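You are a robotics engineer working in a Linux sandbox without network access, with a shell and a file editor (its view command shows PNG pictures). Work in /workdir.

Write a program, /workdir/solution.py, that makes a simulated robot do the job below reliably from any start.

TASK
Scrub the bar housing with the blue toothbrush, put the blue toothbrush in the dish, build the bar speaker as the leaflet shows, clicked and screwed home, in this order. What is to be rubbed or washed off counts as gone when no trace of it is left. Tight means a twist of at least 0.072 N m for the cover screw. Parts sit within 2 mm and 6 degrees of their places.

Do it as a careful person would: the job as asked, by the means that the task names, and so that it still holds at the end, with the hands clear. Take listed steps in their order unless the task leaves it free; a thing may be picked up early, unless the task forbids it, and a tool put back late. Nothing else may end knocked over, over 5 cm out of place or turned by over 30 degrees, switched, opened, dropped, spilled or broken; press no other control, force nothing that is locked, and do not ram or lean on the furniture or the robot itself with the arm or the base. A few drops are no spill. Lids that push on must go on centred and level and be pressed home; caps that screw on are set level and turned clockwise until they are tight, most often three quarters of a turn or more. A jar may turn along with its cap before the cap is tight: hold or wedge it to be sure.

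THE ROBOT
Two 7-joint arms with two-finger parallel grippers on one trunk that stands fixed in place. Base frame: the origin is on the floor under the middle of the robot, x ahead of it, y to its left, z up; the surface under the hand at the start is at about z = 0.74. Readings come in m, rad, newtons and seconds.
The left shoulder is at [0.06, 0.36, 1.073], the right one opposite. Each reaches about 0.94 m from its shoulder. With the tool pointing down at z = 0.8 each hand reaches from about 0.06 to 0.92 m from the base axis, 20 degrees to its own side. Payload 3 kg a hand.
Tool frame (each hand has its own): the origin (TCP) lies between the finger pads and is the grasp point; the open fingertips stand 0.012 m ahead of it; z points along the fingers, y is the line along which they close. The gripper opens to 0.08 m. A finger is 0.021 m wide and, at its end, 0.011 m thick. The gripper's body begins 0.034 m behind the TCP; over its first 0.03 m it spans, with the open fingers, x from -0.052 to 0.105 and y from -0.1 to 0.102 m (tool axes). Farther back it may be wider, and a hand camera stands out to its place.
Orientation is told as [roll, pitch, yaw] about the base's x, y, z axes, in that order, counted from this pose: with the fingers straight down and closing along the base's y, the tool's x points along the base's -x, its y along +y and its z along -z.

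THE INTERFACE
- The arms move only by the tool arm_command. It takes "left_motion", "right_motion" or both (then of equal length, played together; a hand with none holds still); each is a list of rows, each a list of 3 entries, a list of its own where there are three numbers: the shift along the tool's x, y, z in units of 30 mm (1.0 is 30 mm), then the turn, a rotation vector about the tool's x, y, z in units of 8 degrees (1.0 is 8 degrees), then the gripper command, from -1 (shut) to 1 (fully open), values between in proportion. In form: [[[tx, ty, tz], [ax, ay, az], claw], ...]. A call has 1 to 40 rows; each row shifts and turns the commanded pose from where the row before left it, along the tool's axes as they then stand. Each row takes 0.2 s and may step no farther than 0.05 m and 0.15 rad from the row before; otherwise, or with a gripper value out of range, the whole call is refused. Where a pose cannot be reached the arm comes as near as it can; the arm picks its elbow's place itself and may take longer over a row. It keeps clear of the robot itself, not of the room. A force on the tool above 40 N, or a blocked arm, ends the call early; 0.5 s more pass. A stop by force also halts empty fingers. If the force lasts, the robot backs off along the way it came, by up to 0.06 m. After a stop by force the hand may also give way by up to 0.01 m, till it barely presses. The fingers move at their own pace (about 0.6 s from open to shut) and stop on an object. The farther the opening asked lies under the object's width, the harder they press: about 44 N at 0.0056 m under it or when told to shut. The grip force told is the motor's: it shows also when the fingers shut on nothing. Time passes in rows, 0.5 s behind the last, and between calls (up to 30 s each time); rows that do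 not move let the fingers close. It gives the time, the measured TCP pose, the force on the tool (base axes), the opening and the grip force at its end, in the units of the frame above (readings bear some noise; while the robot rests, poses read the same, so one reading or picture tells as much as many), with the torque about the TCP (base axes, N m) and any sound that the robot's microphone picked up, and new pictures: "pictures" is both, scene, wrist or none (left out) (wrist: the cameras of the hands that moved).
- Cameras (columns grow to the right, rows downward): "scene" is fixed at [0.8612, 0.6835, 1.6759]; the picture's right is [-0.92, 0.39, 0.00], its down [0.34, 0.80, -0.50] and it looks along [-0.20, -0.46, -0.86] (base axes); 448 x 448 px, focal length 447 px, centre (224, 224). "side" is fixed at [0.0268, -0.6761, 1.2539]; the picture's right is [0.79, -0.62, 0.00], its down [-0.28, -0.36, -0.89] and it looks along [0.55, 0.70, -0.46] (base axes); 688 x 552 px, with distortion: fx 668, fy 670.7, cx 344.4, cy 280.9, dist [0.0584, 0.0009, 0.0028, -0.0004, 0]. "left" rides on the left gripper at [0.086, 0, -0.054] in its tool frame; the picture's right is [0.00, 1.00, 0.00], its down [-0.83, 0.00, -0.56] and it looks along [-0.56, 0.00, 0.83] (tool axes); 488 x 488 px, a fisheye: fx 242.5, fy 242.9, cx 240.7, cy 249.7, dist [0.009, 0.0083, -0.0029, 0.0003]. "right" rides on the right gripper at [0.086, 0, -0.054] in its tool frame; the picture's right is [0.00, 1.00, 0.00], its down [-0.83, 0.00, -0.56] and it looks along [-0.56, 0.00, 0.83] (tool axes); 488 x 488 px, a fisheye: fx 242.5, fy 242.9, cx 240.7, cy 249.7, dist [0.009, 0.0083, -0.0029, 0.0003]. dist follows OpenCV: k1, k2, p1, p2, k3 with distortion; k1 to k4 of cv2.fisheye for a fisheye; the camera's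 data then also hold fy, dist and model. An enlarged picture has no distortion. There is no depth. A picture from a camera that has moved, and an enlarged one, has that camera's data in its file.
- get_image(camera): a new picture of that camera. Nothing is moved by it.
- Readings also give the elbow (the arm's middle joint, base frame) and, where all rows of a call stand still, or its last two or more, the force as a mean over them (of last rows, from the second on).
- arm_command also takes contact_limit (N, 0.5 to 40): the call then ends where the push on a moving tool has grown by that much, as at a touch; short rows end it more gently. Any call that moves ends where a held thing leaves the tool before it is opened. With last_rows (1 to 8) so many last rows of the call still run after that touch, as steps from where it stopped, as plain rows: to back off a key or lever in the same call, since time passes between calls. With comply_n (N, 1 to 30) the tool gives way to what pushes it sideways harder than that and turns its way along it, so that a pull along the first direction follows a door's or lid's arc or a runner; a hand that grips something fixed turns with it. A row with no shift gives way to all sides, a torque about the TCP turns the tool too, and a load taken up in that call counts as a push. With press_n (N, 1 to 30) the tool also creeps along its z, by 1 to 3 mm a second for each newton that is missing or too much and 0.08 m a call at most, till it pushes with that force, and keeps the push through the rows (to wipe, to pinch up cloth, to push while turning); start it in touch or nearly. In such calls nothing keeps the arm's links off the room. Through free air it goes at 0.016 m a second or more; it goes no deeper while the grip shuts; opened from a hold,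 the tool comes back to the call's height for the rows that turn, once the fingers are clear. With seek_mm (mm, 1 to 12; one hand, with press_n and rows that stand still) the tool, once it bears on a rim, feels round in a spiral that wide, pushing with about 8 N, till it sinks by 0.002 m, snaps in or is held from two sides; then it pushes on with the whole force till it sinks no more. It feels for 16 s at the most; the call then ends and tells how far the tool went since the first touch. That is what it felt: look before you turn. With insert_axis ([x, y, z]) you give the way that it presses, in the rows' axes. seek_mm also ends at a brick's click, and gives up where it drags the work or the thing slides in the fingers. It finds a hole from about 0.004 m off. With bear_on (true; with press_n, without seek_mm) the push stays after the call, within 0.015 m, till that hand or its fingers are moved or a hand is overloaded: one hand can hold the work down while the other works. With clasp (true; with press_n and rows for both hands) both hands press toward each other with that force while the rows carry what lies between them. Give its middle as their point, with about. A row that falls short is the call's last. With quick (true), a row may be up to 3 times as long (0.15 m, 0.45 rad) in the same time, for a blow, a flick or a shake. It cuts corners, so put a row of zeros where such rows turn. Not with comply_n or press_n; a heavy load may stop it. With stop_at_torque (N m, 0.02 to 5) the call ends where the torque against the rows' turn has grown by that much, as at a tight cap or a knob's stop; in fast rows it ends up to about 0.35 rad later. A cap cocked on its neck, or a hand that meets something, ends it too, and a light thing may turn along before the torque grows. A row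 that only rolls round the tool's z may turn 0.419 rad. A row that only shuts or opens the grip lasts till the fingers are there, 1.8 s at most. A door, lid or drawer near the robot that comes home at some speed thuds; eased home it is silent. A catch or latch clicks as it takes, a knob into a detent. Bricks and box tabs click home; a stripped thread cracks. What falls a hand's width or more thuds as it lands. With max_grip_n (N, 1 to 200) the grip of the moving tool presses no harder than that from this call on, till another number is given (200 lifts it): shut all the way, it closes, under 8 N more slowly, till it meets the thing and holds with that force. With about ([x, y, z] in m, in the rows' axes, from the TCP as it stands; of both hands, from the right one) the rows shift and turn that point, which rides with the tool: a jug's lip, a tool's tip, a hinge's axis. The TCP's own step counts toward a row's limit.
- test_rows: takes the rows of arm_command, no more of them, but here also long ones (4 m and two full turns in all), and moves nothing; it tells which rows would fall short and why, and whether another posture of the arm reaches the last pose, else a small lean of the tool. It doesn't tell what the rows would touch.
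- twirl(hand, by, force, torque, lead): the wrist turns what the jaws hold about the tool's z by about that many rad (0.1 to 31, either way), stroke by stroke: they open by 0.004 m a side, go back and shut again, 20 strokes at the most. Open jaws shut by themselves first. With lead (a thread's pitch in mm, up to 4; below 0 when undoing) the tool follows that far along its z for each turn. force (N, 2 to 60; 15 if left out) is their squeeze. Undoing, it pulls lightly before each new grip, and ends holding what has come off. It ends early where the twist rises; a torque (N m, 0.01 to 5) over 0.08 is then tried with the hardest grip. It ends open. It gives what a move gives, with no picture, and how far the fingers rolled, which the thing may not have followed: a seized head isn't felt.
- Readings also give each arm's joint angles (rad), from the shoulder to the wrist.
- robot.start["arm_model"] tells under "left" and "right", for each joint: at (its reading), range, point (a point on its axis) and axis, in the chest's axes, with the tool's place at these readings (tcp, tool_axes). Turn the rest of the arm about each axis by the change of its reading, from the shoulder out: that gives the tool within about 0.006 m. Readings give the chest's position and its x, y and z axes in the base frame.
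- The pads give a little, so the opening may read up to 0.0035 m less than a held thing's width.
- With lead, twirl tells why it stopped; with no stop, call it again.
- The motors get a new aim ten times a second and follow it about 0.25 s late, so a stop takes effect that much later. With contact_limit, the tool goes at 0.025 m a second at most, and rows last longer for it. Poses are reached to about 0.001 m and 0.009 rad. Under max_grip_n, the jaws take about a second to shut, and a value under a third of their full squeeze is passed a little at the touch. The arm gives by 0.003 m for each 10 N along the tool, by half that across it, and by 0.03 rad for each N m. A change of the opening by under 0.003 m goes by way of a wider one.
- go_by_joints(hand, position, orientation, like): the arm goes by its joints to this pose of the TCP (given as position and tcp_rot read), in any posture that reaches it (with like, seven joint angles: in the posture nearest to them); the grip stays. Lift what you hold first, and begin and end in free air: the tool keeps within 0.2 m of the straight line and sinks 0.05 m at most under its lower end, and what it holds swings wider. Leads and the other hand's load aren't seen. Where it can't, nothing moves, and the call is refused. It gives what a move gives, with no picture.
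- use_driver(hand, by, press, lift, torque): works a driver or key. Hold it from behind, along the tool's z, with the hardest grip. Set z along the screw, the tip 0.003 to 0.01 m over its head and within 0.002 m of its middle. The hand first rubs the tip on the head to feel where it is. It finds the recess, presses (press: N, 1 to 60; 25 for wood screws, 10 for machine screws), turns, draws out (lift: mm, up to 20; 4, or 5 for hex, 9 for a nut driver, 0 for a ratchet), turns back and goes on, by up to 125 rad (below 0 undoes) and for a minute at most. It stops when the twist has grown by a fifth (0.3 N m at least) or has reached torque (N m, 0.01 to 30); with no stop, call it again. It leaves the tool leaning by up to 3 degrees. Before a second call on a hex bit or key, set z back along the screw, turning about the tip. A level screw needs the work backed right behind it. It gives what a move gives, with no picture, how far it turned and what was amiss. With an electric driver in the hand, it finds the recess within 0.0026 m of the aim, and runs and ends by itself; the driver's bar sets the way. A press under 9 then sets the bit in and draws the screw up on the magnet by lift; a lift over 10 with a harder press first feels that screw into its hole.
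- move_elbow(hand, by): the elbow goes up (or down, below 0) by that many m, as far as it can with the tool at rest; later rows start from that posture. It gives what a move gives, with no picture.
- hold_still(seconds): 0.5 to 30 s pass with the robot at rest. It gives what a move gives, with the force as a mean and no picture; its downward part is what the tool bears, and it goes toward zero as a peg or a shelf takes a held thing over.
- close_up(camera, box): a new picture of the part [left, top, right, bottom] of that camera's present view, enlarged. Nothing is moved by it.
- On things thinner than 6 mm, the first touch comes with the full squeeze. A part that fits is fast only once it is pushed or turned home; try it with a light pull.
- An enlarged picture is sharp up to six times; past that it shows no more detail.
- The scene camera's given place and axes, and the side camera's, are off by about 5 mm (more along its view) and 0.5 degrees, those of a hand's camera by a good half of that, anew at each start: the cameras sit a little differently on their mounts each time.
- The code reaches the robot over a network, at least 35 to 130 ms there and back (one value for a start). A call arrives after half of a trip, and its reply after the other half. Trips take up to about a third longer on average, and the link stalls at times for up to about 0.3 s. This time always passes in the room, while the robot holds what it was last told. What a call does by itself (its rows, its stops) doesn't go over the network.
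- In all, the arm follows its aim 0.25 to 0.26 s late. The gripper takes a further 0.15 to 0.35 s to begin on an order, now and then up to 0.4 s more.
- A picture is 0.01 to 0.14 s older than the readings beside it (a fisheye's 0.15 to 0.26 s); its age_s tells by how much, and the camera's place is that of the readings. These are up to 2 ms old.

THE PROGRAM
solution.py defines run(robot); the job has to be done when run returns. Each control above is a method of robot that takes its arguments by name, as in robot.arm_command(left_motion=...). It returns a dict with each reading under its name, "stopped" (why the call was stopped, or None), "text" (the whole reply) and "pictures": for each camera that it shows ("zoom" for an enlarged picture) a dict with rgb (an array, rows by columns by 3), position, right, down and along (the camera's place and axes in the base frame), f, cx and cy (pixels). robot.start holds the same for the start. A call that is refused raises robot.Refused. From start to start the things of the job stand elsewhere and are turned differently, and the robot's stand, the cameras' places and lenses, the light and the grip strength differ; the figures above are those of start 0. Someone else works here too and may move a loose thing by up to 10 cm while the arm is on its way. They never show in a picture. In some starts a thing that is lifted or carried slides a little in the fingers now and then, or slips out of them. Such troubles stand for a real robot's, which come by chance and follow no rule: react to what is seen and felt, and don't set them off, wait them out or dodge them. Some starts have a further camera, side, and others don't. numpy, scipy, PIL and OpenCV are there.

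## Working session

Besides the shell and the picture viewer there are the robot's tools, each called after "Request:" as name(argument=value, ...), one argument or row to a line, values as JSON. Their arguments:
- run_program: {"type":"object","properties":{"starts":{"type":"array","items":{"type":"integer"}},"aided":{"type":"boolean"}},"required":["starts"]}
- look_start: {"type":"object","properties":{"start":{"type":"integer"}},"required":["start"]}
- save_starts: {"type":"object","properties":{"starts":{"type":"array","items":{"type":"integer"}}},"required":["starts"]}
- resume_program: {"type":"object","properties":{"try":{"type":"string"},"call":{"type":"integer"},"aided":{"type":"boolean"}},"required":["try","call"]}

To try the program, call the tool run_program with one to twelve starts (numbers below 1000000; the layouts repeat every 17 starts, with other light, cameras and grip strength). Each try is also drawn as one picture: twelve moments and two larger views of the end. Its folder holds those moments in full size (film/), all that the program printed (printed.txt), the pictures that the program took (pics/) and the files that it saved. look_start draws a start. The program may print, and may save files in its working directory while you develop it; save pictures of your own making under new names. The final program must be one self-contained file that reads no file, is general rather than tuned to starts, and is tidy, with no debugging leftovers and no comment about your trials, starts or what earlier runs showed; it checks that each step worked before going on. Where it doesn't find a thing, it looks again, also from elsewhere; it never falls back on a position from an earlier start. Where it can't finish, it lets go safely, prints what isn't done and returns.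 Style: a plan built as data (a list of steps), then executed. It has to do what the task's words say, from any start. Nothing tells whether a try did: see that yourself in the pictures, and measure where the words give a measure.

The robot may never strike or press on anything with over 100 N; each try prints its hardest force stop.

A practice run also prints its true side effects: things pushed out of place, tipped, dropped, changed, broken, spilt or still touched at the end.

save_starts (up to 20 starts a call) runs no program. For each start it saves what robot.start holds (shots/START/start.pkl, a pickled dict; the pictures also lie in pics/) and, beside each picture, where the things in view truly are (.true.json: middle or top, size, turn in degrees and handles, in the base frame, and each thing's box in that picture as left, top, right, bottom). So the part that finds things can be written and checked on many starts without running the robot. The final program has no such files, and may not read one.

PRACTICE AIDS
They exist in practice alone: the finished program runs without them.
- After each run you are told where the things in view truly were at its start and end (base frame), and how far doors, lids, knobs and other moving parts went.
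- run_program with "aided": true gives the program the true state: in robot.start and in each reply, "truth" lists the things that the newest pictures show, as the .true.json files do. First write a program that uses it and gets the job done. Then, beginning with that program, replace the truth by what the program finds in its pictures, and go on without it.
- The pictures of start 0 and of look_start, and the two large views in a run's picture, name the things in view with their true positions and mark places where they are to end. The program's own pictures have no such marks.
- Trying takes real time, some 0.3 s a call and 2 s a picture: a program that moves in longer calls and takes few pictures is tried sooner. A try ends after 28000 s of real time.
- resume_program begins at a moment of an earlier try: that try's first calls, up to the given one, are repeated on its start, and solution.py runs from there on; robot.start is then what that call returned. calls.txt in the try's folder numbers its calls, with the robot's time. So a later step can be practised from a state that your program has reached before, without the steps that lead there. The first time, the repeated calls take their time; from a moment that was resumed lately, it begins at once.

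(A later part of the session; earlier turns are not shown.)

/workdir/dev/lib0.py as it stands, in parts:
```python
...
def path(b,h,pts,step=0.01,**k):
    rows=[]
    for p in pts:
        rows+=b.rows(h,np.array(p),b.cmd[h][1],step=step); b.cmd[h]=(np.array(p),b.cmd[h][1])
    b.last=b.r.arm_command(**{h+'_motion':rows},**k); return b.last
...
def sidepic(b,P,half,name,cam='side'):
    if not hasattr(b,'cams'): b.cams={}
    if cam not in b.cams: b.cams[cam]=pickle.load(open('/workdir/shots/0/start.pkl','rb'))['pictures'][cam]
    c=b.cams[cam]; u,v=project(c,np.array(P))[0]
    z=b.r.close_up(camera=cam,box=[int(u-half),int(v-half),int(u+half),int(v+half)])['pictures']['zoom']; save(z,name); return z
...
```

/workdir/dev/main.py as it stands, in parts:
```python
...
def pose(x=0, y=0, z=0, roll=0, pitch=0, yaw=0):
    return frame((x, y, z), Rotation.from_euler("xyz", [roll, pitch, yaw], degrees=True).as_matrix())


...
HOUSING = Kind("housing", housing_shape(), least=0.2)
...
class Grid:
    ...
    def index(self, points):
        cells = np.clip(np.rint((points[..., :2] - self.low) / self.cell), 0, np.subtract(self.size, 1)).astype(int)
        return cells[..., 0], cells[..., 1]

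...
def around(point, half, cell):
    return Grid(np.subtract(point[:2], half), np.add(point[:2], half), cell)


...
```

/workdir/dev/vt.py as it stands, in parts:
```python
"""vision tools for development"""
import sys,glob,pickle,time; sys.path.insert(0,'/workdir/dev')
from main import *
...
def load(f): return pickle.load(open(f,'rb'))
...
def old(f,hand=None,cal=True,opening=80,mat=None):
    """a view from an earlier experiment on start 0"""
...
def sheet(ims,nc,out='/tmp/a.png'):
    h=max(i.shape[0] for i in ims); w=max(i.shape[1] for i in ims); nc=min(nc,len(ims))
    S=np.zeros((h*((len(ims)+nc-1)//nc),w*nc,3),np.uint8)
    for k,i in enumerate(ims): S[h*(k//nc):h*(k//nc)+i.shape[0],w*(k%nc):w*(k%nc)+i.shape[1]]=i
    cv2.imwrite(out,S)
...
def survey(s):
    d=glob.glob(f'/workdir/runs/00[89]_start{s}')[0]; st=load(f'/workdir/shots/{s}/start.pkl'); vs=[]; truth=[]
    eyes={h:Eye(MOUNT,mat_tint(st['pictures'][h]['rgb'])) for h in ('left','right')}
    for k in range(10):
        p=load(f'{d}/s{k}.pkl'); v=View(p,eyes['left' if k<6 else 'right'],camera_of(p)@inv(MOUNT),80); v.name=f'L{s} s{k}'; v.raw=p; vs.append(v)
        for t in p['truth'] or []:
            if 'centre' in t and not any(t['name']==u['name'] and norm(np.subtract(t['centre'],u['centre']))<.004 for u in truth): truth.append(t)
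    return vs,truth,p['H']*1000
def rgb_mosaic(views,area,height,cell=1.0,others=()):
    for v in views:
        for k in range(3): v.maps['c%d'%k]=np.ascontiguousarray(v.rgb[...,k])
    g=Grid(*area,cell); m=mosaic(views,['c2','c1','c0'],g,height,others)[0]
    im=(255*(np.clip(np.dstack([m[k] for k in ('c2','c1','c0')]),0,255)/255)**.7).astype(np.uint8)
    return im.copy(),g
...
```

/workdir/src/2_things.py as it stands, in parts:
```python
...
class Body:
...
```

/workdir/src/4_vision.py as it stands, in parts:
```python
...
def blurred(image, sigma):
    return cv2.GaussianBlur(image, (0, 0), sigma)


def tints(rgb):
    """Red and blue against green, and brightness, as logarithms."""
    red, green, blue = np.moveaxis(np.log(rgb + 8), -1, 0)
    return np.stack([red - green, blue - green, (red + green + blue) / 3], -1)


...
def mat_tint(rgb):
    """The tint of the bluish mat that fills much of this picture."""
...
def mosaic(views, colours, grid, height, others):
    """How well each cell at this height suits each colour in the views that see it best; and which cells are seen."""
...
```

```bash
cd /workdir; export OMP_NUM_THREADS=1; cat > /tmp/t1.py <<'E'
import sys; sys.path.insert(0,'/workdir/dev')
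from vt import *
st=load('/workdir/shots/0/start.pkl'); ims=[]; H=Body(HOUSING,pose(515,70,740))
g=around((515,15),(50,40),0.4)
for f,h in [('018/s0','left'),('018/s1','left'),('018/s2','left')]+[('019/s%d'%k,'right') for k in (0,1,2,3,5,7)]:
    v=old(f,h,mat=mat_tint(st['pictures'][h]['rgb'])); 
    im,_=rgb_mosaic([v],(g.low,g.low+(100,80)),752.5,0.4)
    t=tints(blurred(v.rgb,3))-v.eye.mat; v.maps['y']=np.ascontiguousarray(t[...,0]-t[...,1])
    m,seen=mosaic([v],['y'],g,752.5,[]); y=m['y']
    print(f,[round(float(y[g.index(np.array([515+x,15.]))]),2) for x in (-25,-20,0,20,25)],np.quantile(y[seen],[.1,.5]))
    ims.append(np.vstack([im,cv2.applyColorMap(np.clip((y-.1)*400,0,255).astype(np.uint8),cv2.COLORMAP_JET)]))
sheet(ims,9)
E
python3 /tmp/t1.py
```

```text
018/s0 [0.6, 0.62, 0.61, 0.58, 0.61] [0.27 0.31]
018/s1 [0.59, 0.6, 0.61, 0.29, 0.3] [0.25 0.3 ]
018/s2 [0.51, 0.57, 0.6, 0.3, 0.29] [0.26 0.3 ]
019/s0 [0.3, 0.34, 0.39, 0.34, 0.29] [0.24 0.26]
019/s1 [0.3, 0.34, 0.47, 0.33, 0.28] [0.24 0.26]
019/s2 [0.31, 0.34, 0.41, 0.32, 0.28] [0.24 0.26]
019/s3 [0.3, 0.34, 0.32, 0.29, 0.27] [0.24 0.26]
019/s5 [0.31, 0.35, 0.26, 0.25, 0.25] [0.24 0.26]
019/s7 [0.32, 0.36, 0.24, 0.28, 0.25] [0.24 0.27]
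```

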